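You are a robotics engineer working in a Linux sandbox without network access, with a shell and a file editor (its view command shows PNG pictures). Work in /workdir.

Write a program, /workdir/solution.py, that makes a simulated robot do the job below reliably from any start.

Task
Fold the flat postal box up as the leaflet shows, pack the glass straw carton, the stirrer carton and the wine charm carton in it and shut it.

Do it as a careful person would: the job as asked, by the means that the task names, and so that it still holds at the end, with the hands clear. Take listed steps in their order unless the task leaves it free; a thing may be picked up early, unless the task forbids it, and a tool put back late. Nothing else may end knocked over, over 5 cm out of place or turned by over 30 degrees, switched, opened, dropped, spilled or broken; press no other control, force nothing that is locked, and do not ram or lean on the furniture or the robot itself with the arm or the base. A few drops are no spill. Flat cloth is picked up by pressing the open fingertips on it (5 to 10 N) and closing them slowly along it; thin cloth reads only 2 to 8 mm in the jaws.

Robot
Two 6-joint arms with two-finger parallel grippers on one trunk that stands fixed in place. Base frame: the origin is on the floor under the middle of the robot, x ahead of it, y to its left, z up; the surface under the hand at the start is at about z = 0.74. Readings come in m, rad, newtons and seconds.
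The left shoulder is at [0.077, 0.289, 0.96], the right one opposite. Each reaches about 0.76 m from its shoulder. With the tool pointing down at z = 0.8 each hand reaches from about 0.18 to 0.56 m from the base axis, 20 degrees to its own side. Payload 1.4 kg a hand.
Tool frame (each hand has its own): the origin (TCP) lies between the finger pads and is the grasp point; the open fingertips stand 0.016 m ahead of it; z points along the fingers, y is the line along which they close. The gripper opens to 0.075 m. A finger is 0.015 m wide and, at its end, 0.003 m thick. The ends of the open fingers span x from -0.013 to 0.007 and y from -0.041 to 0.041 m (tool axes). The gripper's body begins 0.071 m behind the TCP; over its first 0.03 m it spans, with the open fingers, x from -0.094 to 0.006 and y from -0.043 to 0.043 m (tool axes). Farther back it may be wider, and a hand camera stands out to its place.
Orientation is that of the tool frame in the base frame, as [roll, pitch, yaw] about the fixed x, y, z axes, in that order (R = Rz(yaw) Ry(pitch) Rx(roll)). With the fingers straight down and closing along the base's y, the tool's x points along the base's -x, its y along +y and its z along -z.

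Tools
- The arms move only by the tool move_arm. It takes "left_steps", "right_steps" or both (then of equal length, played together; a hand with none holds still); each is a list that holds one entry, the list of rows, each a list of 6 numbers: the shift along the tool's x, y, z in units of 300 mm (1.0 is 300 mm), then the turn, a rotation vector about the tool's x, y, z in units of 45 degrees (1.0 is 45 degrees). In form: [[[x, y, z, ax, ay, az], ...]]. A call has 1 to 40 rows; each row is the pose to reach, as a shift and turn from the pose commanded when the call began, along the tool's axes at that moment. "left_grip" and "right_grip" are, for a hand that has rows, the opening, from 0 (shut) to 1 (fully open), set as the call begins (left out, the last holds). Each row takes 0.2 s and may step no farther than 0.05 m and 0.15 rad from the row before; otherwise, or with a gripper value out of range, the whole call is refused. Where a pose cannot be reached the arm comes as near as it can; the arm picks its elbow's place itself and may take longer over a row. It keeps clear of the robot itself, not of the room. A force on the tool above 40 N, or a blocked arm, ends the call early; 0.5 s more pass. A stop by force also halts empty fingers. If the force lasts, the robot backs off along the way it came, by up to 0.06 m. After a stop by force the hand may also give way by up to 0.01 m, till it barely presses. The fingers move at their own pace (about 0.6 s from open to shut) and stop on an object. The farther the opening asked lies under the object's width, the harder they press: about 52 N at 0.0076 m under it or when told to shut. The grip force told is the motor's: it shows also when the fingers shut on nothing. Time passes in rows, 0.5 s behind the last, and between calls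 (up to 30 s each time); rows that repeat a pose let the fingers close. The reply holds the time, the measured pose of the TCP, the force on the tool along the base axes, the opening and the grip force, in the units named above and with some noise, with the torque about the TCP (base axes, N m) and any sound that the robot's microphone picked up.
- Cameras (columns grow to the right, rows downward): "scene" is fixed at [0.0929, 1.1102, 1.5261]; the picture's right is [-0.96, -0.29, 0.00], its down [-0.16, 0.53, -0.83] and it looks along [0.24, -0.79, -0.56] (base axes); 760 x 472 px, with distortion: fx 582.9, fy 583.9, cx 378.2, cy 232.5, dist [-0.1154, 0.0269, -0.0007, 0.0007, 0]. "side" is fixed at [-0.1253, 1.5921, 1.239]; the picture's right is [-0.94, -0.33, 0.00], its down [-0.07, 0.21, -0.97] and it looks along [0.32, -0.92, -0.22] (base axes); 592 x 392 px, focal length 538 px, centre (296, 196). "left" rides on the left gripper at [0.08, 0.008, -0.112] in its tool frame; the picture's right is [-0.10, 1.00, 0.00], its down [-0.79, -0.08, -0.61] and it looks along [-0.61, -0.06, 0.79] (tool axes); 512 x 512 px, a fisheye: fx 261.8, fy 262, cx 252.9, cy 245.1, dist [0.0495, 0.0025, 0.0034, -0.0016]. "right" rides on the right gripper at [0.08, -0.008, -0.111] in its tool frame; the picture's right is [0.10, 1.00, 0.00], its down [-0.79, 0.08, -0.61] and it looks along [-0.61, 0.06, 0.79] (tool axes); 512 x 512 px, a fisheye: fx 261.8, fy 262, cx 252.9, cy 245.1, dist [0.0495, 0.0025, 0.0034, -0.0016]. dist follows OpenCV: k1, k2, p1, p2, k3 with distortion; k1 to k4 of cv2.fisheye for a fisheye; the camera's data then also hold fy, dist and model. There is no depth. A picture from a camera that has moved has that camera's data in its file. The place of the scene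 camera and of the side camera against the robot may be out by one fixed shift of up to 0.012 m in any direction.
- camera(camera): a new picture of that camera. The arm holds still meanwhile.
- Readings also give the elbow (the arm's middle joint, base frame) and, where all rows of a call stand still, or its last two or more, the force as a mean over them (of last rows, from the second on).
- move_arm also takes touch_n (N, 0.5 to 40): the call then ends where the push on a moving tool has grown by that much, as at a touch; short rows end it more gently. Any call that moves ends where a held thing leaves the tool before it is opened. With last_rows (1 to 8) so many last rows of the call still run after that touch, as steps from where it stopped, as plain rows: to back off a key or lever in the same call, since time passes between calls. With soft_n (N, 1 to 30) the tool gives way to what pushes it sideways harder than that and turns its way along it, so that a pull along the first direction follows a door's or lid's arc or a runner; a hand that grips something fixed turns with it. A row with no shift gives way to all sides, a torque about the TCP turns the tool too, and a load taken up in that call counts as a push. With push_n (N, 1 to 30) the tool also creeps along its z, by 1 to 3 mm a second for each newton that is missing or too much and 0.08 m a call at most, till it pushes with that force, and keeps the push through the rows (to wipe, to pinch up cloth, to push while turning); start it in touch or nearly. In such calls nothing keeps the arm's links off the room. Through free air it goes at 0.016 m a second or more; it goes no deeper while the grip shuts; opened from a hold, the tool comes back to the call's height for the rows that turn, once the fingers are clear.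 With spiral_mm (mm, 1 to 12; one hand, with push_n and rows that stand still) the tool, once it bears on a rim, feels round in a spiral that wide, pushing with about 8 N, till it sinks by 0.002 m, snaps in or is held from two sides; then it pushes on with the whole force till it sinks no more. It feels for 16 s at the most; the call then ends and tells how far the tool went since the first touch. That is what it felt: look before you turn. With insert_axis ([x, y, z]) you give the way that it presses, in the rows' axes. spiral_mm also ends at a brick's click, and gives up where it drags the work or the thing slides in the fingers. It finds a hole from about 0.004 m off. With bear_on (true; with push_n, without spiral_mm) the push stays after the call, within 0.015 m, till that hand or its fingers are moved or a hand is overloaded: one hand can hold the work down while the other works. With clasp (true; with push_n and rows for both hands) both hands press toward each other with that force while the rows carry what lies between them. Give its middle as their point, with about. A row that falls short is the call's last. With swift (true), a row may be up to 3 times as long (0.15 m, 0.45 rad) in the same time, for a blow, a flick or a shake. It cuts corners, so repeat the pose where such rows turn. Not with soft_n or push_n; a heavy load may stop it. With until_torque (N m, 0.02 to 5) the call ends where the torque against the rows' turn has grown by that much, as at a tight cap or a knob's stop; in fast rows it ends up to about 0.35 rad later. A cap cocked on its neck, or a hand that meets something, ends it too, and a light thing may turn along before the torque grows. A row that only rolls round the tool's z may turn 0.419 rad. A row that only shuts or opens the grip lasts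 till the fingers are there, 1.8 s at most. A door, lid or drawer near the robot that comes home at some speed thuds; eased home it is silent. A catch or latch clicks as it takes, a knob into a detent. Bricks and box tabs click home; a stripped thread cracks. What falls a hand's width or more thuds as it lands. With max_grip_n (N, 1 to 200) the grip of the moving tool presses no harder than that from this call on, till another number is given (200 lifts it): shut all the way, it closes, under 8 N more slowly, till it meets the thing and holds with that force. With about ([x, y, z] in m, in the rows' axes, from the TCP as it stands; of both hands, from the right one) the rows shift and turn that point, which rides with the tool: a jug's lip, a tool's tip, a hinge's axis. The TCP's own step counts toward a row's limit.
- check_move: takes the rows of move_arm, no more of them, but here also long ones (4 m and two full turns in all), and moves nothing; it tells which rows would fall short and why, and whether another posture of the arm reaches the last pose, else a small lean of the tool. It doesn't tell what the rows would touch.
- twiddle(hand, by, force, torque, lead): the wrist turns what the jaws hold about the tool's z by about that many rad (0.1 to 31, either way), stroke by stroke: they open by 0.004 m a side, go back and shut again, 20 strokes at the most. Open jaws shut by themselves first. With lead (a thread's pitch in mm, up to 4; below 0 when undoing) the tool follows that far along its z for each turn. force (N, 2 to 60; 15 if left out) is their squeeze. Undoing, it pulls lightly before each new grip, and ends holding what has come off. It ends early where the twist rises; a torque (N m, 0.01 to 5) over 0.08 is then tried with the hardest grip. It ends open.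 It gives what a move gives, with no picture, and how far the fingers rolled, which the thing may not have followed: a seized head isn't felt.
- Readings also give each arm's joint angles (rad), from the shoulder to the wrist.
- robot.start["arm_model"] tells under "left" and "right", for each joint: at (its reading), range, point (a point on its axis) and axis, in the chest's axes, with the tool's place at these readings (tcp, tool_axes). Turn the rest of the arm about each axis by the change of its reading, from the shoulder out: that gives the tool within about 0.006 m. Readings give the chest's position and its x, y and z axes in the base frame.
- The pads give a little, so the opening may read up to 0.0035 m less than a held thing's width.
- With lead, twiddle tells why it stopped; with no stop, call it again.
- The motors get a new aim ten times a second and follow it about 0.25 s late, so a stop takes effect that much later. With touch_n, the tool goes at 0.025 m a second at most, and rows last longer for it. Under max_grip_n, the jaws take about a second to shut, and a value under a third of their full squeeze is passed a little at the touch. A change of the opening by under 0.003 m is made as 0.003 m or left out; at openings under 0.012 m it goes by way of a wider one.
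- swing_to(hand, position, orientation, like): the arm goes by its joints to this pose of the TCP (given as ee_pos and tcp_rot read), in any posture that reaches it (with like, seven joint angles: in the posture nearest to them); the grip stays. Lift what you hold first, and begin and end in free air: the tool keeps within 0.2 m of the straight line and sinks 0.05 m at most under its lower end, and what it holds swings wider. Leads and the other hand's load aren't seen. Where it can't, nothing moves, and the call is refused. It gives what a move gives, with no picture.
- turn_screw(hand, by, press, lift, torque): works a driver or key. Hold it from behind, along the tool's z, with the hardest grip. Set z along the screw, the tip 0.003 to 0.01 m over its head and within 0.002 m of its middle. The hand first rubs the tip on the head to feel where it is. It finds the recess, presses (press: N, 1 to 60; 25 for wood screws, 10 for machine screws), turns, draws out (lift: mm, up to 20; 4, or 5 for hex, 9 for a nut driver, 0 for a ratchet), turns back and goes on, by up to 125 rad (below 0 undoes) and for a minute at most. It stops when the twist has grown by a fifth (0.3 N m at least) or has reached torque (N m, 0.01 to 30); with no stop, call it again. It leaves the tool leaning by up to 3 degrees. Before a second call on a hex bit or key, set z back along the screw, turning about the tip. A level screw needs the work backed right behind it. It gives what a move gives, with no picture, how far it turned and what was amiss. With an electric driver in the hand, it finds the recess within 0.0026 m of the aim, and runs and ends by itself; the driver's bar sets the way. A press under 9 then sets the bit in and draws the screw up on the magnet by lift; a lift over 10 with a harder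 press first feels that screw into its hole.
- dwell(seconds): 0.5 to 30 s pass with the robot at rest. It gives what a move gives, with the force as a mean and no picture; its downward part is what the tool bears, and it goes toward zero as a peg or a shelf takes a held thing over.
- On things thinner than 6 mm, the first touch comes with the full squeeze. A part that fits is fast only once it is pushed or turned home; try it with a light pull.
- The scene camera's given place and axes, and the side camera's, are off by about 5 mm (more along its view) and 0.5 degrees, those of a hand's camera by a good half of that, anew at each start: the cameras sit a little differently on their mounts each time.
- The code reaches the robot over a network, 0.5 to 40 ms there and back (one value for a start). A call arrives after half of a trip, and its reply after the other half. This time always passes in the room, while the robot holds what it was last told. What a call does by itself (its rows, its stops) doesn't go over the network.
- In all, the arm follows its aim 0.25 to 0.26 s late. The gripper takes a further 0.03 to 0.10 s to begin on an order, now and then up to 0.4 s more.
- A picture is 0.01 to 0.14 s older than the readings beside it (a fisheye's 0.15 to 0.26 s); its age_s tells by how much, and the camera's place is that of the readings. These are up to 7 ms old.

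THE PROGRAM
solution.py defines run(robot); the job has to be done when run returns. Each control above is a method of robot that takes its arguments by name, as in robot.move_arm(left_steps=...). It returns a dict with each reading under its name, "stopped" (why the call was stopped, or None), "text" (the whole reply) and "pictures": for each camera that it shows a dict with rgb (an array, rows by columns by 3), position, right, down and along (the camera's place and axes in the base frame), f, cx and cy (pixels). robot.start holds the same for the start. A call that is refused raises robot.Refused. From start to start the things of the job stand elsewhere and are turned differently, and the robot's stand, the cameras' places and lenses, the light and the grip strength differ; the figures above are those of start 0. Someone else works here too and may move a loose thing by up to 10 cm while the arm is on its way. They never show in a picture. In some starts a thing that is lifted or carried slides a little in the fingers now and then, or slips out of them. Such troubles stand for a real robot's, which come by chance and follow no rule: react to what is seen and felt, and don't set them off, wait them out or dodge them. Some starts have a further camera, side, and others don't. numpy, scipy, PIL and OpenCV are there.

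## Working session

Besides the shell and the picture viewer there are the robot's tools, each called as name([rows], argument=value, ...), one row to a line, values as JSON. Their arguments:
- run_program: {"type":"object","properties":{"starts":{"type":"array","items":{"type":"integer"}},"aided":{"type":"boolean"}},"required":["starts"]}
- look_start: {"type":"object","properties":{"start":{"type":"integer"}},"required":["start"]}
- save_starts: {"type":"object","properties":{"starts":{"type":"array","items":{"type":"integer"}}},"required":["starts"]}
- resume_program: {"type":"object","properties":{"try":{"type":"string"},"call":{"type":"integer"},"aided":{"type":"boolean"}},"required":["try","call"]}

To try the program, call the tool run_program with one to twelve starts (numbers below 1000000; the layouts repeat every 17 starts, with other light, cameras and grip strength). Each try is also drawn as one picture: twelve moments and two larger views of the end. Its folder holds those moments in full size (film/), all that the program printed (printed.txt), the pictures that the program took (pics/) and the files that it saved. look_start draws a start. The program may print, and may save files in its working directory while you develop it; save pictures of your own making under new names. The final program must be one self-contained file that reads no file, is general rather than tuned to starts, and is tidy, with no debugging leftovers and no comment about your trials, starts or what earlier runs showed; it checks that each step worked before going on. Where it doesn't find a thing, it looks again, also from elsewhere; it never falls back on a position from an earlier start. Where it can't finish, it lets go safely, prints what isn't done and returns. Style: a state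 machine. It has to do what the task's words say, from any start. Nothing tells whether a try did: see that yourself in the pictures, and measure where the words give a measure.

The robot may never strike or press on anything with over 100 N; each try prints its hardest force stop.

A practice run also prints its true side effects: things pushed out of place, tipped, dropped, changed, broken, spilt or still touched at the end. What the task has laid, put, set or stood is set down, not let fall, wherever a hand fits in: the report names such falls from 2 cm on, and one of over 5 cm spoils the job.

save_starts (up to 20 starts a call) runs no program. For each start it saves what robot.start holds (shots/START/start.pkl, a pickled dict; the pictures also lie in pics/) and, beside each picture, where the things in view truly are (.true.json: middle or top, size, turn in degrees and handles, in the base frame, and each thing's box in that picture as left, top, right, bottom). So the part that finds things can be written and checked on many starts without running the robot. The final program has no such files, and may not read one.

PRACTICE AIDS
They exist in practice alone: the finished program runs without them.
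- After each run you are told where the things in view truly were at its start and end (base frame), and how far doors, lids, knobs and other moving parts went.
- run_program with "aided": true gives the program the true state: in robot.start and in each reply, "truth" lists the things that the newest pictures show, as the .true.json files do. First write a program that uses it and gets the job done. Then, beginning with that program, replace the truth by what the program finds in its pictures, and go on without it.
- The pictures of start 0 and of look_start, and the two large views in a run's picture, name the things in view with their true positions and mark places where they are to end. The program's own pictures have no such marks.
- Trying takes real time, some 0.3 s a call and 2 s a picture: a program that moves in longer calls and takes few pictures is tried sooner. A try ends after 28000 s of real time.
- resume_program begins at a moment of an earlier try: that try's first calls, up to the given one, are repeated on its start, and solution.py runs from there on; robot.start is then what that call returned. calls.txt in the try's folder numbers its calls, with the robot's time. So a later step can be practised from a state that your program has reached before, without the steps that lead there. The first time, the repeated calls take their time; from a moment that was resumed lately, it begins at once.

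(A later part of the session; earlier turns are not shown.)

```bash
cd /workdir/src; cat e2_eyes.py; cat aid.py; cat tr.py; cat lg.py; ls /workdir /workdir/tries 2>/dev/null | tail -30
```

```text
# ======================================================================== looking

CAMERAS = ('scene', 'left', 'right')
Viewpoints = namedtuple('Viewpoints', 'ways joints eyes')


class Eyes:
    """Takes the hand cameras to where they see what is in question, and hands their views to the scene."""

    def __init__(self, hands, scene):
        self.hands, self.scene, self.tracker, self.casts = hands, scene, scene.tracker, {}
        self.lookouts = deque([(0, 0), (0.1, 30), (-0.08, -30)])

    def view(self, camera):
        view = View(camera, self.hands.picture(camera), self.scene.arms, self.casts.get(camera))
        self.casts.setdefault(camera, view.cast)
        return view

    def views(self, *cameras):
        self.hands.wait(0.5)
        return [self.view(camera) for camera in cameras]

    def overviews(self):
        """Views of the whole table by all cameras, from ever other places."""
        for aside, turn in list(self.lookouts):
            for hand, side in SIDE.items():
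                way = Way(PARK[hand].point + Y * aside * side, about(UP, turn * side) @ PARK[hand].axes)
                self.hands.travel(hand, way)
            yield self.views(*CAMERAS)

    def viewpoints(self, hand, targets):
        """Ways in which the hand points at one of the targets from free air."""
        leans = [lean(*angles) for angles in product(range(0, 360, 30), (8, 24, 40), range(0, 360, 45))]
        ways = [Way(target - axes[:, 2] * distance, axes)
                for target, axes, distance in product(targets, leans, (0.1, 0.17))]
        tools = np.array([way.tool for way in ways])
        joints, margins = solve_arm(hand, tools)
        numbers = np.flatnonzero(margins > 0.15)
        balls = arm_balls(hand, joints[numbers], WIDE)
        gaps = np.minimum(panel_gaps(balls, self.scene.panels).min(1), self.scene.room.gaps(balls))
        gaps = np.minimum((gaps - RADII).min(1), apart(balls, self.hands[OTHER[hand]].balls) - 0.02)
        numbers = numbers[gaps > 0.03]
        return Viewpoints([ways[number] for number in numbers], joints[numbers], apply(tools[numbers], LENS))

    def middle(self, name):
        return apply(self.scene.panels[NUMBER[name]], [*PANELS[name].outline.mean(0), 0])

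    # ---- the first look round

    def survey(self):
        """Find the blank, learn the arms' faults from views all round it, and map what else is on the table."""
        views = self.find_box()
        self.scene.furnish(views)
        for hand in SIDE:
            views += self.tour(hand)
        if not self.tracker.calibrate(views):
            self.lookouts.rotate()
            raise Trouble('the views of the blank do not agree')
        for carton in self.scene.cartons:
            self.scene.find(carton, views)
        self.scene.furnish(views)

    def tour(self, hand):
        """Views of the blank in five postures that differ as much as they can."""
        ways, joints, _ = self.viewpoints(hand, [self.middle(name) for name in ('front', 'floor', 'lid')])
        chosen, views = [], []
        for _ in range(min(len(ways), 5)):
            postures = np.vstack([self.hands[hand].joints, joints[chosen]])
            chosen.append(cdist(joints, postures, w=[2, 2, 2, 1, 1, 0.4]).min(1).argmax())
        for number in sorted(chosen, key=lambda number: joints[number, -1]):
            self.hands.travel(hand, ways[number], WIDE)
            views += self.views(hand)
        self.hands.park(hand)
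        return views

    # ---- the box

    def find_box(self):
        for views in self.overviews():
            if self.tracker.search(views):
                return views
        raise Trouble('the box is not to be seen')

    def look(self, hand):
        """Look at the box from where the hand stands, and search for it if it is not where it was."""
        views = self.views(hand)
        if not (self.tracker.follow(views[0]) or self.tracker.search(views + self.views('scene', OTHER[hand]))):
            self.tracker.lost = True
            raise Trouble('the box is not where it was')
        return views[0]

    def confirm(self, hand):
        """Look from where the hand stands, to be sure that the box is still where the plan has it."""
        before = place_of(self.scene.box)
        view = self.look(hand)
        if effort(before, place_of(self.scene.box)) > 0.02:
            raise Trouble('the box has been moved')
        return view

    def in_sight(self, points, eyes, arm):
        """For each of the eyes, which of the points it would see past the box's panels and an arm."""
        distances, rays = norm(points - eyes[:, None]), unit(points - eyes[:, None])
        seen = cast(eyes[:, None, None], rays, self.scene.panels[None])[0] > distances - 0.004
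        balls = arm.balls[0, BULK] - eyes[:, None]
        nearest = np.clip(rays @ balls.swapaxes(1, 2), 0, distances[..., None])
        return seen & (dot(balls, balls)[:, None] - nearest ** 2 > (RADII[BULK] + 0.012) ** 2).all(-1)

    def telling(self, name, eyes, arm):
        """How well each of the eyes would see a panel turn: from 0 to 1."""
        panels, chosen = self.scene.panels, np.isin(PIECES.panel, [NUMBER[part] for part in with_children(name)])
        chosen = np.flatnonzero(chosen)[::1 + chosen.sum() // 40]
        own, (crease, _, _, axis) = panels[PIECES.panel[chosen]], hinge(name, self.scene.angles)
        points, ends = (apply(own, (PIECES.middle + PIECES.half * k)[chosen, None])[:, 0] for k in (0, 1))
        motions = cross(self.scene.box[:3, :3] @ axis, points - apply(self.scene.box, crease))
        rays = points - eyes[:, None]
        levers = dot(unit(cross(rays, ends - points)), motions) / norm(rays)
        told = np.minimum(levers ** 2 / 0.04, 1) * self.in_sight(points, eyes, arm)
        return np.sqrt(np.minimum(told.sum(1) / 14, 1))

    def approach(self, target, worth):
        """Bring a hand to where its view is worth the most, without a long way and from a new side; returns it."""
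        options = []
        for hand in SIDE:
            ways, joints, eyes = self.viewpoints(hand, [target])
            if ways:
                scores = 4 * worth(eyes, self.hands[OTHER[hand]]) - 0.3 * norm(joints - self.hands[hand].joints)
                scores += 10 * cdist(eyes, [NOTHING] + [view.eye for view in self.tracker.views]).min(1).clip(0, 0.15)
                options.append((scores.max(), hand, ways[scores.argmax()]))
        if not options:
            raise Trouble('no hand gets a view of the box')
        _, hand, way = max(options, key=lambda option: option[0])
        self.hands.travel(hand, way, WIDE)
        return hand

    def inspect(self):
        """See where the box lies, and how the panels stand that are in doubt."""
        def worth(eyes, arm):
            return np.mean([self.telling(name, eyes, arm) for name in names], 0)

        for count in range(5):
            names = list(self.tracker.doubts) or ['floor']
            self.look(self.approach(np.mean([self.middle(name) for name in names], 0), worth))
            if count:
                self.tracker.resolve(0.9 if count < 3 else 0)
            if not self.tracker.doubts:
                break

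    # ---- the cartons

    def approach_slots(self, cartons, height=0):
        """Bring a hand to where the places of these cartons in the box show well, that much higher than it needs."""
        def worth(eyes, arm):
            return 2 * self.in_sight(points, eyes, arm).mean(1)

        points = np.vstack([carton.top(self.scene.box @ pose([*carton.slot, CARD])) for carton in cartons])[::5]
        return self.approach(self.middle('floor') + UP * height, worth)

    def sees_into_box(self):
        """Whether the cartons show in the box from above: two at least, since print on the lid may pass for one."""
        def shows(carton):
            return any(sighting.merit > 0.1 and norm((sighting.pose - self.scene.box)[:2, 3]) < 0.11
                       for sighting in carton.sightings(view, self.scene.panels))

        view, = self.views(self.approach_slots(self.scene.cartons, RIM))
        return sum(map(shows, self.scene.cartons)) >= 2

    def find_carton(self, carton):
        seen = []
        for views in self.overviews():
            seen += views + [self.look(self.approach_slots(self.scene.cartons))]
            if self.scene.find(carton, seen[-4:]):
                return
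        if not self.scene.find(carton, seen, 0.1):
            raise Trouble(f'the {carton.name} is not to be seen')

    def confirm_carton(self, hand, carton, strict):
        """Look from over a carton, to be sure that it still lies where the plan has it.

        Unless this is strict, what the views of the whole table showed will do where this one shows nothing.
        """
        before, size, views = carton.pose, carton.size, self.views(hand)
        seen = self.scene.find(carton, views, 0.45) or carton.shows_at(before, views[0], self.scene.panels)
        if strict and not seen:
            carton.pose = None
            raise Trouble(f'the {carton.name} is not where it was')
        if effort(place_of(before), place_of(carton.pose)) > 0.04 or size[1] != carton.size[1]:
            raise Trouble(f'the {carton.name} has been moved')

    def check_packed(self):
        """See that the packed cartons lie in their berths; those that do not have to be found anew."""
        unseen = [carton for carton in self.scene.cartons if carton.berth is not None]
        self.tracker.expect({})
        for _ in range(3):
            view, box = self.look(self.approach_slots(unseen)), self.scene.box
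            unseen = [carton for carton in unseen if not carton.shows_at(box @ carton.berth, view, self.scene.panels)]
            if not unseen:
                break
        for carton in unseen:
            carton.pose = carton.berth = None
# ---- development only
import pickle,time,glob,traceback
np.set_printoptions(precision=3,suppress=True,linewidth=200)
LOG=open('log.txt','w'); EVENTS=[]; SNAPS={}
def log(*a): __builtins__['print'](*a,file=LOG,flush=True) if isinstance(__builtins__,dict) else __builtins__.print(*a,file=LOG,flush=True)
def print(*a):
    import sys
    log(f'  !! [{SPY.calls}]',*a)
    if sys.exc_info()[0] and not isinstance(sys.exc_info()[1],Trouble): log('Traceback',traceback.format_exc()[-900:])
def short(angles,names=None): return ' '.join(f'{n}={a:.0f}' for n,a in angles.items() if (n in names if names is not None else abs(a)>0.6))
class Spy:
    def __init__(s,robot): s.robot,s.start,s.Refused=robot,robot.start,robot.Refused; s.calls=0; s.seen={}; s.rec=[]; s.note(robot.start,'start',{})
    def note(s,r,name,a):
        s.last=r; s.now={t['name']:t for t in r.get('truth') or []}; s.seen.update(s.now)
        if name not in ('start','camera'):
            A=JOB.scene.arms; s.rec.append(dict(call=s.calls,name=name,time=r['time'],angles=true_angles(s.now),place=true_place(s.now) if 'flat postal box' in s.now else None,box=JOB.scene.box,
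              ways={h:vars(A[h].way) for h in SIDE},points={h:A[h].point for h in SIDE},r={k:v for k,v in r.items() if k not in('pictures','truth','text')},cartons={n:t for n,t in s.now.items() if 'carton' in n}))
        for k in r:
            if k=='heard' or 'reach' in k or 'leant' in k or k=='stopped' and r[k]: log(f'   [{s.calls}] {k[:22]}: {str(r[k])[:110]}')
    def __getattr__(s,name):
        def call(**a):
            s.calls+=1; r=getattr(s.robot,name)(**a); s.note(r,name,a); return r
        return call
def plain(o):
    if isinstance(o,Room): return ('@','Room',dict(heights=o.heights,edge=o.edge))
    if isinstance(o,Tracker): return ('@','Tracker',dict(belief=tuple(o.belief),doubts=dict(o.doubts),usual=dict(o.usual_quality),fixed=set(o.fixed)))
    if isinstance(o,(Arm,Way,Scene,Carton)): return ('@',type(o).__name__,plain(vars(o)))
    if isinstance(o,View): return ('@','View',o.id)
    if isinstance(o,Load): return None
    if type(o) is dict: return {k:plain(v) for k,v in o.items()}
    if type(o) is list: return [plain(v) for v in o]
    return o
def revive(o):
    if type(o) is tuple and len(o)==3 and isinstance(o[0],str) and o[0]=='@':
        if o[1]=='Room': return Room(**o[2])
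        if o[1]=='Tracker': return o[2]
        x=object.__new__(globals()[o[1]]); vars(x).update(revive(o[2])); return x
    if type(o) is dict: return {k:revive(v) for k,v in o.items()}
    if type(o) is list: return [revive(v) for v in o]
    return o
def spy_on(cls,name,before=None,after=None):
    f=getattr(cls,name)
    def g(self,*a,**k):
        if before: before(self,*a,**k)
        r=f(self,*a,**k)
        if after: after(self,r,*a,**k)
        return r
    g.__name__=name; setattr(cls,name,g)
def viewed(view,r,camera,picture,arms,usual=None):
    p=dict(picture); p['rgb']=cv2.imencode('.png',np.ascontiguousarray(p['rgb'][...,::-1]))[1]; view.id=sum(e[0]=='see' for e in EVENTS)
    EVENTS.append(('see',camera,p,dict(call=SPY.calls,truth=dict(SPY.now),seen=dict(SPY.seen),arms={h:{k:v for k,v in vars(a).items() if k!='way'} for h,a in arms.items()},carried=bool(JOB.scene.carried),usual=usual)))
spy_on(View,'__init__',after=viewed)
DEPTH=[0]
def recorded(cls,name):
    f=getattr(cls,name)
    def g(self,*a):
        if not DEPTH[0]: EVENTS.append(('call',name,plain([JOB.scene.cartons.index(x) if isinstance(x,Carton) else x for x in a])))
        DEPTH[0]+=1
        try: return f(self,*a)
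        finally: DEPTH[0]-=1
    setattr(cls,name,g)
for _n in 'put assume fix expect follow search calibrate resolve'.split(): recorded(Tracker,_n)
for _n in 'find furnish see_grip'.split(): recorded(Scene,_n)
def place_error():
    if 'flat postal box' not in SPY.seen: return ''
    d=place_of(JOB.scene.box)-true_place(SPY.seen); return 'err %.0f %.0f %.1f'%(d[0]*1e3,d[1]*1e3,wrap(d[2]))
QS=[]
spy_on(Tracker,'accept',lambda t,m:QS.append(m.view.name[0]+'%.1f'%quality(m)))
def qs(): s=' '.join(QS); QS.clear(); return s
spy_on(Tracker,'follow',after=lambda t,r,v:r or log(f'   [{SPY.calls}] view {v.id} {v.name} does not fit'))
spy_on(Tracker,'search',after=lambda t,r,v:log(f'   [{SPY.calls}] search',r,qs(),place_error()))
spy_on(Tracker,'calibrate',after=lambda t,r,v:log(f'   [{SPY.calls}] calibrate',r,len(v),qs(),place_error()))
def found(scene,r,c,views,*a):
    T=SPY.seen.get(c.name)
    if not r or len(views)==1: log(f'   [{SPY.calls}] {c.name[:7]}',r,'' if not r or not T or 'yaw' not in T else 'err %s %.0f tilt %.0f'%(np.round((apply(c.pose,UP*c.size[2]/2)-T['centre'])*1e3),(azimuth(c.pose[:3,0])-T['yaw']+90)%180-90,T['tilt']))
spy_on(Scene,'find',after=found)
spy_on(Carton,'shows_at',after=lambda c,r,*a:r or log(f'   [{SPY.calls}] {c.name[:7]} does not show'))
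GRIP=[0]
spy_on(Scene,'see_grip',lambda s,v:GRIP.__setitem__(0,s.carried.grip),lambda s,r,v:log('   grip slid',np.round((s.carried.grip.point-GRIP[0].point)*1e3,1),np.round(np.degrees(rotation_vector(s.carried.grip.axes@GRIP[0].axes.T)),1)))
def planned(job,plan,make):
    R=job.scene.box[:3,:3]; z=lambda st:next(iter(st.path(job.scene).values()))[0].way.axes[:,2]@R
    HEAD.append(f'plan {plan.score:.1f} {plan.worker.hand[0]} z{np.round(z(plan.worker),1)} at {np.round(place_of(job.scene.box),2)}')
def peak(first,names):
    return ' '.join(f"^{max([k['angles'][n] for k in SPY.rec if k['call']>first and n in k['angles']],default=-1):.0f}" for n in names)
MARK=[0]; HEAD=[]
def counted(job,what,most): MARK[0]=SPY.calls; log(f'[{SPY.calls}] t={job.hands.time:.0f} cpu={time.process_time():.0f} {what}')
def released(job,r,expected):
    T=true_angles(SPY.seen); A=job.angles
    log('  ',' '.join(HEAD),'->',peak(MARK[0],expected),'|',' '.join(f'{n} {A[n]:.0f}/{T.get(n,np.nan):.0f}' for n in A if n in expected or abs(A[n]-T.get(n,A[n]))>7),'|',qs(),place_error()); HEAD.clear()
spy_on(Job,'prepare',after=planned); spy_on(Job,'count',counted); spy_on(Job,'review',after=released)
spy_on(Eyes,'sees_into_box',after=lambda e,r:log(f'   [{SPY.calls}] sees into box',r,'open' if r else ''))
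spy_on(Hands,'push_round',after=lambda h,r,*a,**k:r or log('  slipped',SPY.calls))
class Enough(BaseException): pass
def snap(name):
    def before(job):
        if SPY.calls not in SNAPS: SNAPS[SPY.calls]=dict(state=name,scene=plain(job.scene),tries=dict(job.tries),seen=dict(SPY.seen),heard=job.hands.heard,casts=dict(job.eyes.casts))
        if name==globals().get('UNTIL'): raise Enough
    return before
for _n in UNDONE: spy_on(Job,_n,snap(_n))
def run(robot):
    global SPY,JOB
    SPY=Spy(robot); JOB=job=Job(SPY)
    try:
        if 'RESUME' in globals():
            def when(r): return abs([k['time'] for k in pickle.load(open(f'/workdir/runs/{r[0]}/rec.pkl','rb')) if k['call']<=r[1]][-1]-robot.start['time'])
            R=min(RESUME,key=when) if isinstance(RESUME,list) else RESUME; log('resume',R)
            k=pickle.load(open(f'/workdir/runs/{R[0]}/snaps.pkl','rb'))[R[1]]; SPY.calls=R[1]; SPY.seen={**k['seen'],**SPY.seen}; job.hands.heard=k['heard']
            old=vars(revive(k['scene'])); job.scene.arms.update(old.pop('arms')); t=old.pop('tracker'); vars(job.scene).update(old)
            for c in job.scene.cartons: c.berth=getattr(c,'berth',None)
            job.tracker.belief=Belief(*t['belief']); job.tracker.usual_quality.update(t['usual']); job.tracker.fixed=t.get('fixed',set()); job.eyes.casts=k.get('casts',{}); job.survey=getattr(job,k['state']); job.stage=job.survey; job.survey=lambda:job.stage
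            EVENTS.append(('resume',k['scene']))
        experiment(job) if 'experiment' in globals() else job.run()
    except Enough: log('enough')
    except Exception: log(traceback.format_exc()[-900:])
    finally:
        log(f'end [{SPY.calls}] t={job.hands.time:.0f} cpu={time.process_time():.0f}',short(true_angles(SPY.seen)))
        for n,o in dict(events=EVENTS,snaps=SNAPS,rec=SPY.rec).items(): pickle.dump(o,open(n+'.pkl','wb'))
# tr.py run from to [angles,..] : per-call trace in the true box frame
import sys,pickle,numpy as np
exec(open('/workdir/src/a_geometry.py').read()); exec(open('/workdir/src/b_arm.py').read())
np.set_printoptions(precision=1,suppress=True,linewidth=200)
R=pickle.load(open(f'/workdir/runs/{sys.argv[1]}/rec.pkl','rb')); a,b=int(sys.argv[2]),int(sys.argv[3])
names=(sys.argv[4] if len(sys.argv)>4 else 'front,top,inner').split(','); hands=sys.argv[5:] or ['left','right']
place=None; last={}
for k,n in zip(R,R[1:]):
    if k['place'] is not None: place=k['place']
    if not a<=k['call']<=b: continue
    B=inverse(k['box']); s=f"{k['call']} {k['name'][:2]} "+' '.join(f"{k['angles'].get(x,np.nan):.0f}" for x in names)
    d=apply(B,on_table(place)[:3,3])*1e3; s+=f" box({d[0]:.1f},{d[1]:.1f},{wrap(place[2]-place_of(k['box'])[2]):.1f})"
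    for h in hands:
        w=k['ways'][h]; p=apply(B,w['point'])*1e3
        if h in last and np.allclose(last[h],np.r_[w['point'],w['force'],k['r'][h+'_opening']],atol=2e-4): continue
        last[h]=np.r_[w['point'],w['force'],k['r'][h+'_opening']]
        rd=pose(k['r'][h+'_ee_pos'],Rotation.from_euler('xyz',k['r'][h+'_tcp_rot']).as_matrix())
        e=B[:3,:3]@(n['points'][h]-w['point'])*1e3 if np.allclose(n['ways'][h]['at'],w['at']) else np.full(3,np.nan)
        s+=f" | {h[0]} {p} e{e} F{B[:3,:3]@w['force']} o{k['r'][h+'_opening']*1e3:.1f}"
    print(s.replace('  ',' ').replace('  ',' '),k['r'].get('heard',''))
# compact log view: lg.py run [from-call] ; one line per step
import sys,re
run=sys.argv[1]; first=int(sys.argv[2]) if len(sys.argv)>2 else 0; last=int(sys.argv[3]) if len(sys.argv)>3 else 1e9
out=[];call=0
for l in open(f'/workdir/runs/{run}/log.txt'):
    l=l.rstrip(); m=re.search(r'^\s*(?:!! )?\[(\d+)\]',l)
    if m: call=int(m[1])
    if not first<=call<=last or 'held thing left' in l and 'row' in l and call<0: continue
    l=re.sub(r' t=\d+ cpu=\d+','',l) if not l.startswith('end') else l
    l=re.sub(r'z\[.*?\] ','',l); l=re.sub(r'\s+',' ',l).replace('stopped: stopped in ','').replace('; the commanded pose is now the measured one','')
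    l=re.sub(r'\| ([lrs]\d\.\d ?)+',lambda m:'q'+min(re.findall(r'\d\.\d',m[0]))+' ',l)
    if l.startswith(' ') and out and '!!' not in l: out[-1]+=l
    else: out.append(l.strip())
print('\n'.join(o[:330] for o in out))
/workdir:
__pycache__
bak
dev
m.png
pics
runs
shots
solution.py
src
start0
v
```

```bash
cd /workdir/src; cat d3_tracker.py; cat c_box.py
```

```text
# ======================================================================== tracking the box
# One state holds the box's place, its angles, the faults of both arms, and a picture's own error of pose.

PLACE, ANGLES, WOBBLE = slice(0, 3), slice(3, 17), slice(53, 59)
FAULTS = {'left': slice(17, 35), 'right': slice(35, 53)}
ANGLE = {name: 3 + number for number, name in enumerate(HINGES)}
CARRIES = np.array([[name in with_children(parent) for parent in ['floor'] * 3 + HINGES] for name in PANELS])
RANGES = {'top': (-4, 190, 2), 'back': (-2, 96, 1), 'lid': (-12, 100, 1), 'flap': (-4, 112, 2),
          **dict.fromkeys(EARS, (-60, 135, 2))}
HAND_WOBBLE, FIXED_WOBBLE = np.repeat([0.0005, 0.002], 3), np.repeat([0.009, 0.009], 3)
DRIFT = np.r_[[0.4] * 3, [1] * 3, [0.4] * 3, np.zeros(9)] * 1e-3
PLACES, ROUGHLY = np.mgrid[0.24:0.66:0.02, -0.2:0.5:0.02, -180:180:10].reshape(3, -1).T, (0.022, 0.022, 6)
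FAIR_QUALITY, FAIR_SUPPORT = 0.3, 60

Match = namedtuple('Match', 'view pose belief support amount')


class Belief(namedtuple('Belief', 'state covariance')):
    def loosened(self, index, spread):
        extra = np.zeros(len(self.state))
        extra[index] = np.square(spread)
        return Belief(self.state, self.covariance + np.diag(extra))

    def reset(self, index, value, spread):
        state, covariance = self.state.copy(), self.covariance.copy()
        state[index], covariance[index], covariance[:, index] = value, 0, 0
        return Belief(state, covariance).loosened(index, spread)


def angles_in(state):
    return dict(zip(HINGES, state[ANGLES]))


def poses_in(state):
    return on_table(state[PLACE]) @ panel_poses(angles_in(state))


def camera_pose(view, state):
    correction = view.arm.camera_correction(state[FAULTS[view.name]]) if view.arm else np.eye(4)
    return correction @ view.given @ nudge(state[WOBBLE])


def bent(name, angle):
    """The angles for a hinge. The narrow top of the front wall cannot be seen apart from the inner wall."""
    top = min(0.7 * angle, 82)
    return {'top': top, 'inner': angle - top} if name == 'top' else {name: angle}


def peaks(offsets, odds, window):
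    """For each piece, the offset and height of its best peak within about that window."""
    rows = np.arange(len(odds))
    best = (odds - 0.5 * (offsets / window) ** 2)[:, 1:-1].argmax(1) + 1
    for _ in range(3):
        best = np.clip(best + np.argmax([odds[rows, best + k] - 1e-6 * k * k for k in (-1, 0, 1)], 0) - 1,
                       1, len(offsets) - 2)
    before, top, after = (odds[rows, best + k] for k in (-1, 0, 1))
    return offsets[best] + np.clip((before - after) / np.minimum(before - 2 * top + after, -1e-6) / 2, -1, 1), top


def support(*matches):
    return sum(match.support for match in matches)


def quality(*matches):
    """The mean log odds of the pieces that were in view, drawn toward 0 where these are few."""
    return support(*matches) / (sum(match.amount for match in matches) + 20)


class Tracker:
    """Fits the model of the box to the edges in pictures, and learns the arms' faults as it does so.

    `doubts` holds the expected angles of the hinges that have to be seen anew, `before` their last known ones,
    `fixed` the hinges that cannot turn any more, and `views` what has been seen since the box was last handled.
    """

    def __init__(self, arms):
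        self.arms, self.lost = arms, False
        self.doubts, self.before, self.fixed, self.views = {}, {}, set(), []
        spread = np.r_[np.ones(3), np.full(14, 0.15), FAULT_SPREAD, FAULT_SPREAD, np.ones(6)]
        state = np.r_[PLACES.mean(0), np.zeros(14), USUAL_FAULTS, USUAL_FAULTS, np.zeros(6)]
        self.belief = Belief(state, np.diag(spread ** 2))
        self.usual_quality = defaultdict(lambda: 2 * FAIR_QUALITY)
        self.random = np.random.default_rng(0)

    # ---- what the hands have done

    def put(self, place):
        self.belief, self.views = self.belief.reset(PLACE, place, [0.006, 0.006, 2]), []

    def assume(self, angles, spread=3):
        for name, angle in angles.items():
            self.belief = self.belief.reset(ANGLE[name], angle, spread)

    def fix(self, angles):
        self.assume(angles, 0.4)
        self.fixed.update(angles)

    def expect(self, angles):
        """The box has been handled, and these hinges should have come to rest at about these angles."""
        known = angles_in(self.belief.state)
        raised = [ANGLE[name] for name in HINGES if abs(known[name]) > 3 and name not in self.fixed]
        self.belief, self.views = self.belief.loosened(PLACE, [0.004, 0.004, 1]).loosened(raised, 1.5), []
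        self.before = {**known, **{name: self.before[name] for name in self.doubts}}
        for name, angle in angles.items():
            if name not in self.fixed:
                self.doubts[name] = angle
                self.assume(bent(name, angle))

    # ---- one view

    def twists(self, view, state):
        """For each part of the state, how it moves the panels that it carries, or the world before the camera."""
        twists = np.zeros((len(state), 6))
        twists[0, :3], twists[1, :3] = X, Y
        for index, (panel, matrix) in enumerate(zip(PANELS.values(), poses_in(state)), 2):
            point, axis = (panel.crease, panel.axis) if panel.parent else (NOTHING, UP)
            turn = np.radians(matrix[:3, :3] @ axis)
            twists[index] = np.r_[cross(apply(matrix, point), turn), turn]
        back = inverse(camera_pose(view, state))
        for index in np.r_[FAULTS.get(view.name, WOBBLE), WOBBLE]:
            change = camera_pose(view, state + np.eye(len(state))[index] * 1e-6) @ back
            twists[index] = -1e6 * change[[0, 1, 2, 2, 0, 1], [3, 3, 3, 1, 2, 0]]
        return twists

    def edges(self, view, state, twists):
        """The edges of all panels whose angle is not in doubt, and how they move with the state."""
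        unsure = CARRIES[:, [ANGLE[name] for name in self.doubts]].any(1)
        edges = Edges(view.moved_to(camera_pose(view, state)), poses_in(state)[None], ~unsure[PIECES.panel])
        slopes = edges.levers() @ twists.T
        slopes[:, :ANGLES.stop] *= CARRIES[PIECES.panel[edges.piece]]
        return edges, slopes

    def climb(self, edges, slopes, reach):
        """Among steps of about 1 along each column of `slopes`, the one that brings the pieces on the most edges."""
        odds, rows = edges.odds(np.arange(-reach, reach + 1)), np.arange(len(slopes))
        mean, root = np.zeros(slopes.shape[1]), np.eye(slopes.shape[1])
        for _ in range(5):
            steps = mean + self.random.standard_normal((500, len(mean))) @ root.T
            blurred = tolerant(odds, max(0.25 * np.median(norm(slopes @ root)), 0.8))
            columns = np.clip(np.rint(steps @ slopes.T).astype(int) + reach, 0, 2 * reach)
            best = steps[np.argsort(0.5 * dot(steps, steps) - 0.5 * blurred[rows, columns] @ edges.weight)[:40]]
            mean, root = best[:12].mean(0), np.linalg.cholesky(0.8 * np.cov(best.T) + 0.08 * root @ root.T)
        return mean

    def match(self, view, belief):
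        """The belief that comes of fitting a view, beside what was believed before."""
        state, covariance = belief.reset(WOBBLE, 0, HAND_WOBBLE if view.arm else FIXED_WOBBLE)
        root, twists, step = np.linalg.cholesky(covariance), self.twists(view, state), np.zeros(len(state))
        for share in (1, 0.35, 0.12):
            edges, slopes = self.edges(view, state + root @ step, twists)
            slopes = (slopes @ root * share) * (edges.weight > 0)[:, None]
            spread = np.percentile(np.r_[norm(slopes), 0], 90)
            if spread < 1.5:
                break
            main = np.linalg.eigh(slopes.T @ slopes)[1][:, -8:]
            step += main @ self.climb(edges, slopes @ main, int(min(3 * spread, 55)) + 2) * share
        offsets = np.arange(-6., 7)
        for window in (2.5, 1.5, 1.2):
            edges, slopes = self.edges(view, state + root @ step, twists)
            slopes, (found, heights) = slopes @ root, peaks(offsets, edges.odds(offsets), window)
            wanted = found + slopes @ step
            for _ in range(4):
                misses = (wanted - slopes @ step) / window
                weights = edges.weight * np.clip(heights / 2, 0, 1) / (1 + misses ** 2) ** 2
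                information = np.eye(len(root)) + slopes.T @ (slopes * weights[:, None])
                step = np.linalg.solve(information, slopes.T @ (weights * wanted))
        belief = Belief(state + root @ step, root @ np.linalg.solve(information, root.T))
        edges, _ = self.edges(view, belief.state, twists)
        score = max(edges.score().sum(), edges.prominence().sum())
        return Match(view, edges.view.pose, belief, score, edges.weight.sum())

    def accept(self, match):
        self.belief, match.view.pose = match.belief, match.pose
        self.views = self.views[-6:] + [match.view]
        self.usual_quality[match.view.name] += 0.2 * (quality(match) - self.usual_quality[match.view.name])
        for hand, arm in self.arms.items():
            arm.faults = self.belief.state[FAULTS[hand]]

    def follow(self, view):
        """Take in a hand's view; returns whether it shows the box about where it was thought to be."""
        belief = self.belief.loosened(FAULTS[view.name], DRIFT)
        match, shifted = self.match(view, belief), self.match(view, belief.loosened(PLACE, ROUGHLY))
        if shifted.support > 1.15 * match.support + 10:
            match, self.views = shifted, []
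        if quality(match) < max(FAIR_QUALITY, 0.45 * self.usual_quality[view.name]):
            return False
        self.accept(match)
        return True

    # ---- several views

    def places_of_card(self, views, count):
        """The places at which the box would cover the most of what has the colour of card.

        Sheen on the wood may pass for card in some views, so each view also names places of its own.
        """
        cells = np.argwhere(BLANK[::30, ::30] >= 0) * 30
        flat = np.c_[cells / 1000 - 0.35, np.zeros(len(cells))]
        card = apply(panel_poses(angles_in(self.belief.state))[BLANK[tuple(cells.T)]], flat[:, None])[:, 0]
        wood = np.mgrid[-0.3:0.4:0.025, -0.25:0.25:0.025, :1].reshape(3, -1).T
        wood = wood[np.abs(cdist(wood[:, :2], card[:, :2]).min(1) - 0.04) < 0.012]
        weights = np.r_[np.full(len(card), 1 / len(card)), np.full(len(wood), -1 / len(wood))]
        ratings = np.zeros((len(views) + 2, len(PLACES)))
        for (row, view), some in product(enumerate(views, 2), np.array_split(np.arange(len(PLACES)), 40)):
            pixels = view.project(apply(on_table(PLACES[some]), np.vstack([card, wood])))
            ratings[row, some] = sample(view.cardness, pixels) @ weights
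        ratings[:2] = ratings.sum(0)
        for row in islice(cycle(ratings), count):
            place = PLACES[row.argmax()]
            ratings[:, effort(place, PLACES) < 0.055] = -np.inf
            yield place

    def chain(self, views, belief):
        """Matches of all the views, each of which builds on the better ones."""
        if not views:
            return []
        match = max((self.match(view, belief) for view in views), key=quality)
        others = [view for view in views if view is not match.view]
        return [match] + self.chain(others, match.belief if quality(match) > FAIR_QUALITY else belief)

    def adopt(self, matches):
        """Accept those of a chain that are good, if they are good enough to tell that this is the box."""
        if not any(quality(*some) > least and support(*some) > FAIR_SUPPORT
                   for some, least in ((matches[:1], 2 * FAIR_QUALITY), (matches, FAIR_QUALITY))):
            return False
        self.views, self.lost = [], False
        for match in matches:
            if quality(match) > FAIR_QUALITY:
                self.accept(match)
            else:
                match.view.pose = camera_pose(match.view, self.belief.reset(WOBBLE, 0, 0).state)
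        return True

    def best_chain(self, views, beliefs):
        """The one of the beliefs that the views bear out best, and its chain."""
        return max(((belief, self.chain(views, belief)) for belief in beliefs), key=lambda pair: support(*pair[1]))

    def search(self, views):
        """Look for the box all over the table, then try the poses that look alike; returns whether it was found."""
        beliefs = [self.belief.reset(PLACE, self.belief.state[PLACE], [0.005, 0.005, 1])]
        beliefs += [self.belief.reset(PLACE, place, ROUGHLY) for place in self.places_of_card(views, 25)]
        if self.doubts:
            hinges, angles = [ANGLE[name] for name in self.doubts], [self.before[name] for name in self.doubts]
            unturned = self.belief.reset(hinges, angles, 3)
            beliefs += [unturned.reset(PLACE, belief.state[PLACE], ROUGHLY) for belief in beliefs[:6]]
        belief, matches = self.best_chain(views, beliefs)
        found = on_table(matches[0].belief.state[PLACE])
        alike = [belief.reset(PLACE, place_of(found @ pose(X * shift, about(UP, turn))), ROUGHLY)
                 for shift, turn in product((0, -0.055, 0.055), range(0, 360, 90))]
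        return self.adopt(self.best_chain(views, [belief] + alike)[1])

    def calibrate(self, views):
        """Work out the arms' faults anew, from views all round the box; returns whether they fit."""
        belief = self.belief
        for index in FAULTS.values():
            belief = belief.reset(index, USUAL_FAULTS, FAULT_SPREAD)
        beliefs = [belief.reset(PLACE, belief.state[PLACE] + [0, 0, turn], ROUGHLY) for turn in (0, 180)]
        return self.adopt(self.best_chain(views, beliefs)[1])

    def scan(self, name):
        """The likeliest angle of a hinge that is in doubt, and the chance that it lies within a few degrees."""
        carried, state = CARRIES[:, ANGLE[name]], self.belief.state
        loose = CARRIES[:, [ANGLE[other] for other in self.doubts if other != name and carried[NUMBER[other]]]].any(1)
        loose = loose[np.where(PIECES.sort == FOLD, PIECES.parent, PIECES.panel)]
        tried = np.arange(*RANGES.get(name, (-4, 135, 2)))
        poses = on_table(state[PLACE]) @ [panel_poses({**angles_in(state), **bent(name, angle)}) for angle in tried]
        odds = np.log(0.01 + np.exp(-0.5 * ((tried - self.doubts[name]) / 5) ** 2))
        moving = carried[PIECES.panel] & ~((PIECES.panel == NUMBER[name]) & (PIECES.sort == FOLD))
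        for view in self.views:
            edges = Edges(view, poses, moving)
            scores = 0.6 * edges.score()
            own, others = (np.bincount(edges.state, scores * (loose[edges.piece] == kind), len(tried))
                           for kind in (False, True))
            odds += np.logaddexp(own + np.logaddexp(others, 0), -3)
        chances = np.exp(odds - odds.max())
        near = np.abs(tried - tried[odds.argmax()]) < 5
        return np.average(tried[near], weights=chances[near]), chances[near].sum() / chances.sum()

    def resolve(self, least_chance):
        """Settle the doubts of which the views make sure enough, from the floor outward."""
        for name in HINGES:
            if name in self.doubts and PANELS[name].parent not in self.doubts:
                angle, chance = self.scan(name)
                if chance >= least_chance:
                    self.assume(bent(name, angle), 2)
                    del self.doubts[name]
# ======================================================================== the box
# The box's frame lies under the middle of its floor: x points to the lid, y to the left side, z up.
# A panel is given as it lies in the flat blank; its angle counts from there, toward the inside.
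# The floor's own angle tips the whole box over its front crease.

CARD = 0.003
Panel = namedtuple('Panel', 'parent crease axis outline')
Hinge = namedtuple('Hinge', 'point outward normal axis')


def _panels():
    def mirrored(points):
        return [(x, -y) for x, y in points][::-1]

    def whole(half):
        return half + mirrored(half)

    side = [(-0.0732, 0.1015), (0.0732, 0.1015), (0.0732, 0.1548), (-0.0732, 0.1548)]
    back_ear = [(0.0732, 0.1035), (0.132, 0.1035), (0.132, 0.1425), (0.112, 0.1535), (0.0732, 0.1535)]
    front_ear = [(-x, y) for x, y in back_ear][::-1]
    wing = [(0.134, 0.097), (0.266, 0.097), (0.249, 0.142), (0.187, 0.142), (0.171, 0.135), (0.156, 0.125),
            (0.143, 0.112)]
    inner = [(-0.1363, 0.0985), (-0.188, 0.0975), (-0.188, 0.074), (-0.191, 0.072), (-0.191, 0.042), (-0.188, 0.04)]
    table = {
        'floor': (None, (-0.0766, 0), -Y, whole([(0.0766, 0.1015), (-0.0766, 0.1015)])),
        'side_l': ('floor', (0, 0.1015), X, side),
        'side_r': ('floor', (0, -0.1015), -X, mirrored(side)),
        'ear_lf': ('side_l', (-0.0732, 0), Y, front_ear),
        'ear_rf': ('side_r', (-0.0732, 0), Y, mirrored(front_ear)),
        'ear_lb': ('side_l', (0.0732, 0), -Y, back_ear),
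        'ear_rb': ('side_r', (0.0732, 0), -Y, mirrored(back_ear)),
        'front': ('floor', (-0.0766, 0), Y, whole([(-0.0766, 0.1025), (-0.1296, 0.1025)])),
        'top': ('front', (-0.1296, 0), Y, whole([(-0.1296, 0.0985), (-0.1363, 0.0985)])),
        'inner': ('top', (-0.1363, 0), Y, whole(inner)),
        'back': ('floor', (0.0766, 0), -Y, whole([(0.1297, 0.1015), (0.0766, 0.1015)])),
        'lid': ('back', (0.1297, 0), -Y, whole([(0.273, 0.097), (0.1297, 0.097)])),
        'wing_l': ('lid', (0, 0.097), X, wing),
        'wing_r': ('lid', (0, -0.097), -X, mirrored(wing)),
        'flap': ('lid', (0.273, 0), -Y, whole([(0.318, 0.079), (0.273, 0.091)])),
    }
    return {name: Panel(parent, np.array([*crease, CARD / 2]), axis, np.array(outline))
            for name, (parent, crease, axis, outline) in table.items()}


PANELS = _panels()
NUMBER = {name: number for number, name in enumerate(PANELS)}
HINGES = list(PANELS)[1:]
SIDES, WINGS = ('side_l', 'side_r'), ('wing_l', 'wing_r')
EARS = ('ear_lf', 'ear_rf', 'ear_lb', 'ear_rb')
FRONT_WALL = ('front', 'top', 'inner')
PANEL_LOW = np.array([[*panel.outline.min(0), 0] for panel in PANELS.values()])
PANEL_HIGH = np.array([[*panel.outline.max(0), CARD] for panel in PANELS.values()])


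def panel_poses(angles):
    """For each panel, the pose that carries it from the flat blank to its place in the box's frame."""
    return _panel_poses(tuple(angles.get(name, 0) for name in PANELS))


@lru_cache(4000)
def _panel_poses(angles):
    poses = []
    for panel, angle in zip(PANELS.values(), angles):
        turn, parent = about(panel.axis, angle), poses[NUMBER[panel.parent]] if panel.parent else np.eye(4)
        poses.append(parent @ pose(panel.crease - turn @ panel.crease, turn))
    return np.array(poses)


def panel_pose(name, angles):
    return panel_poses(angles)[NUMBER[name]]


def hinge(name, angles):
    """A point of a panel's crease, the way from there to its free edge, its inner normal and its axis."""
    matrix, panel = panel_pose(name, angles), PANELS[name]
    axis, normal = matrix[:3, :3] @ panel.axis, matrix[:3, 2]
    return Hinge(apply(matrix, panel.crease), cross(normal, axis), normal, axis)


def with_children(name):
    return [name] + [member for child in HINGES if PANELS[child].parent == name for member in with_children(child)]


def panel_gaps(points, poses):
    """How far points (..., n, 3) are from each of the panels at poses (..., panels, 4, 4): (..., panels, n)."""
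    local = (points[..., None, :, :] - poses[..., None, :3, 3]) @ poses[..., :3, :3]
    beyond = np.maximum(PANEL_LOW[:, None] - local, local - PANEL_HIGH[:, None])
    return norm(np.maximum(beyond, 0)) + np.minimum(beyond.max(-1), 0)


def outline_points(angles):
    """Points round all the panels, in the box's frame."""
    points = []
    for panel, matrix in zip(PANELS.values(), panel_poses(angles)):
        for a, b in zip(panel.outline, np.roll(panel.outline, -1, 0)):
            line = np.linspace(a, b, int(norm(b - a) / 0.04) + 1, endpoint=False)
            points.append(apply(matrix, np.c_[line, np.zeros(len(line))]))
    points = np.vstack(points)
    return points[np.unique(np.round(points / 0.012), axis=0, return_index=True)[1]]
```

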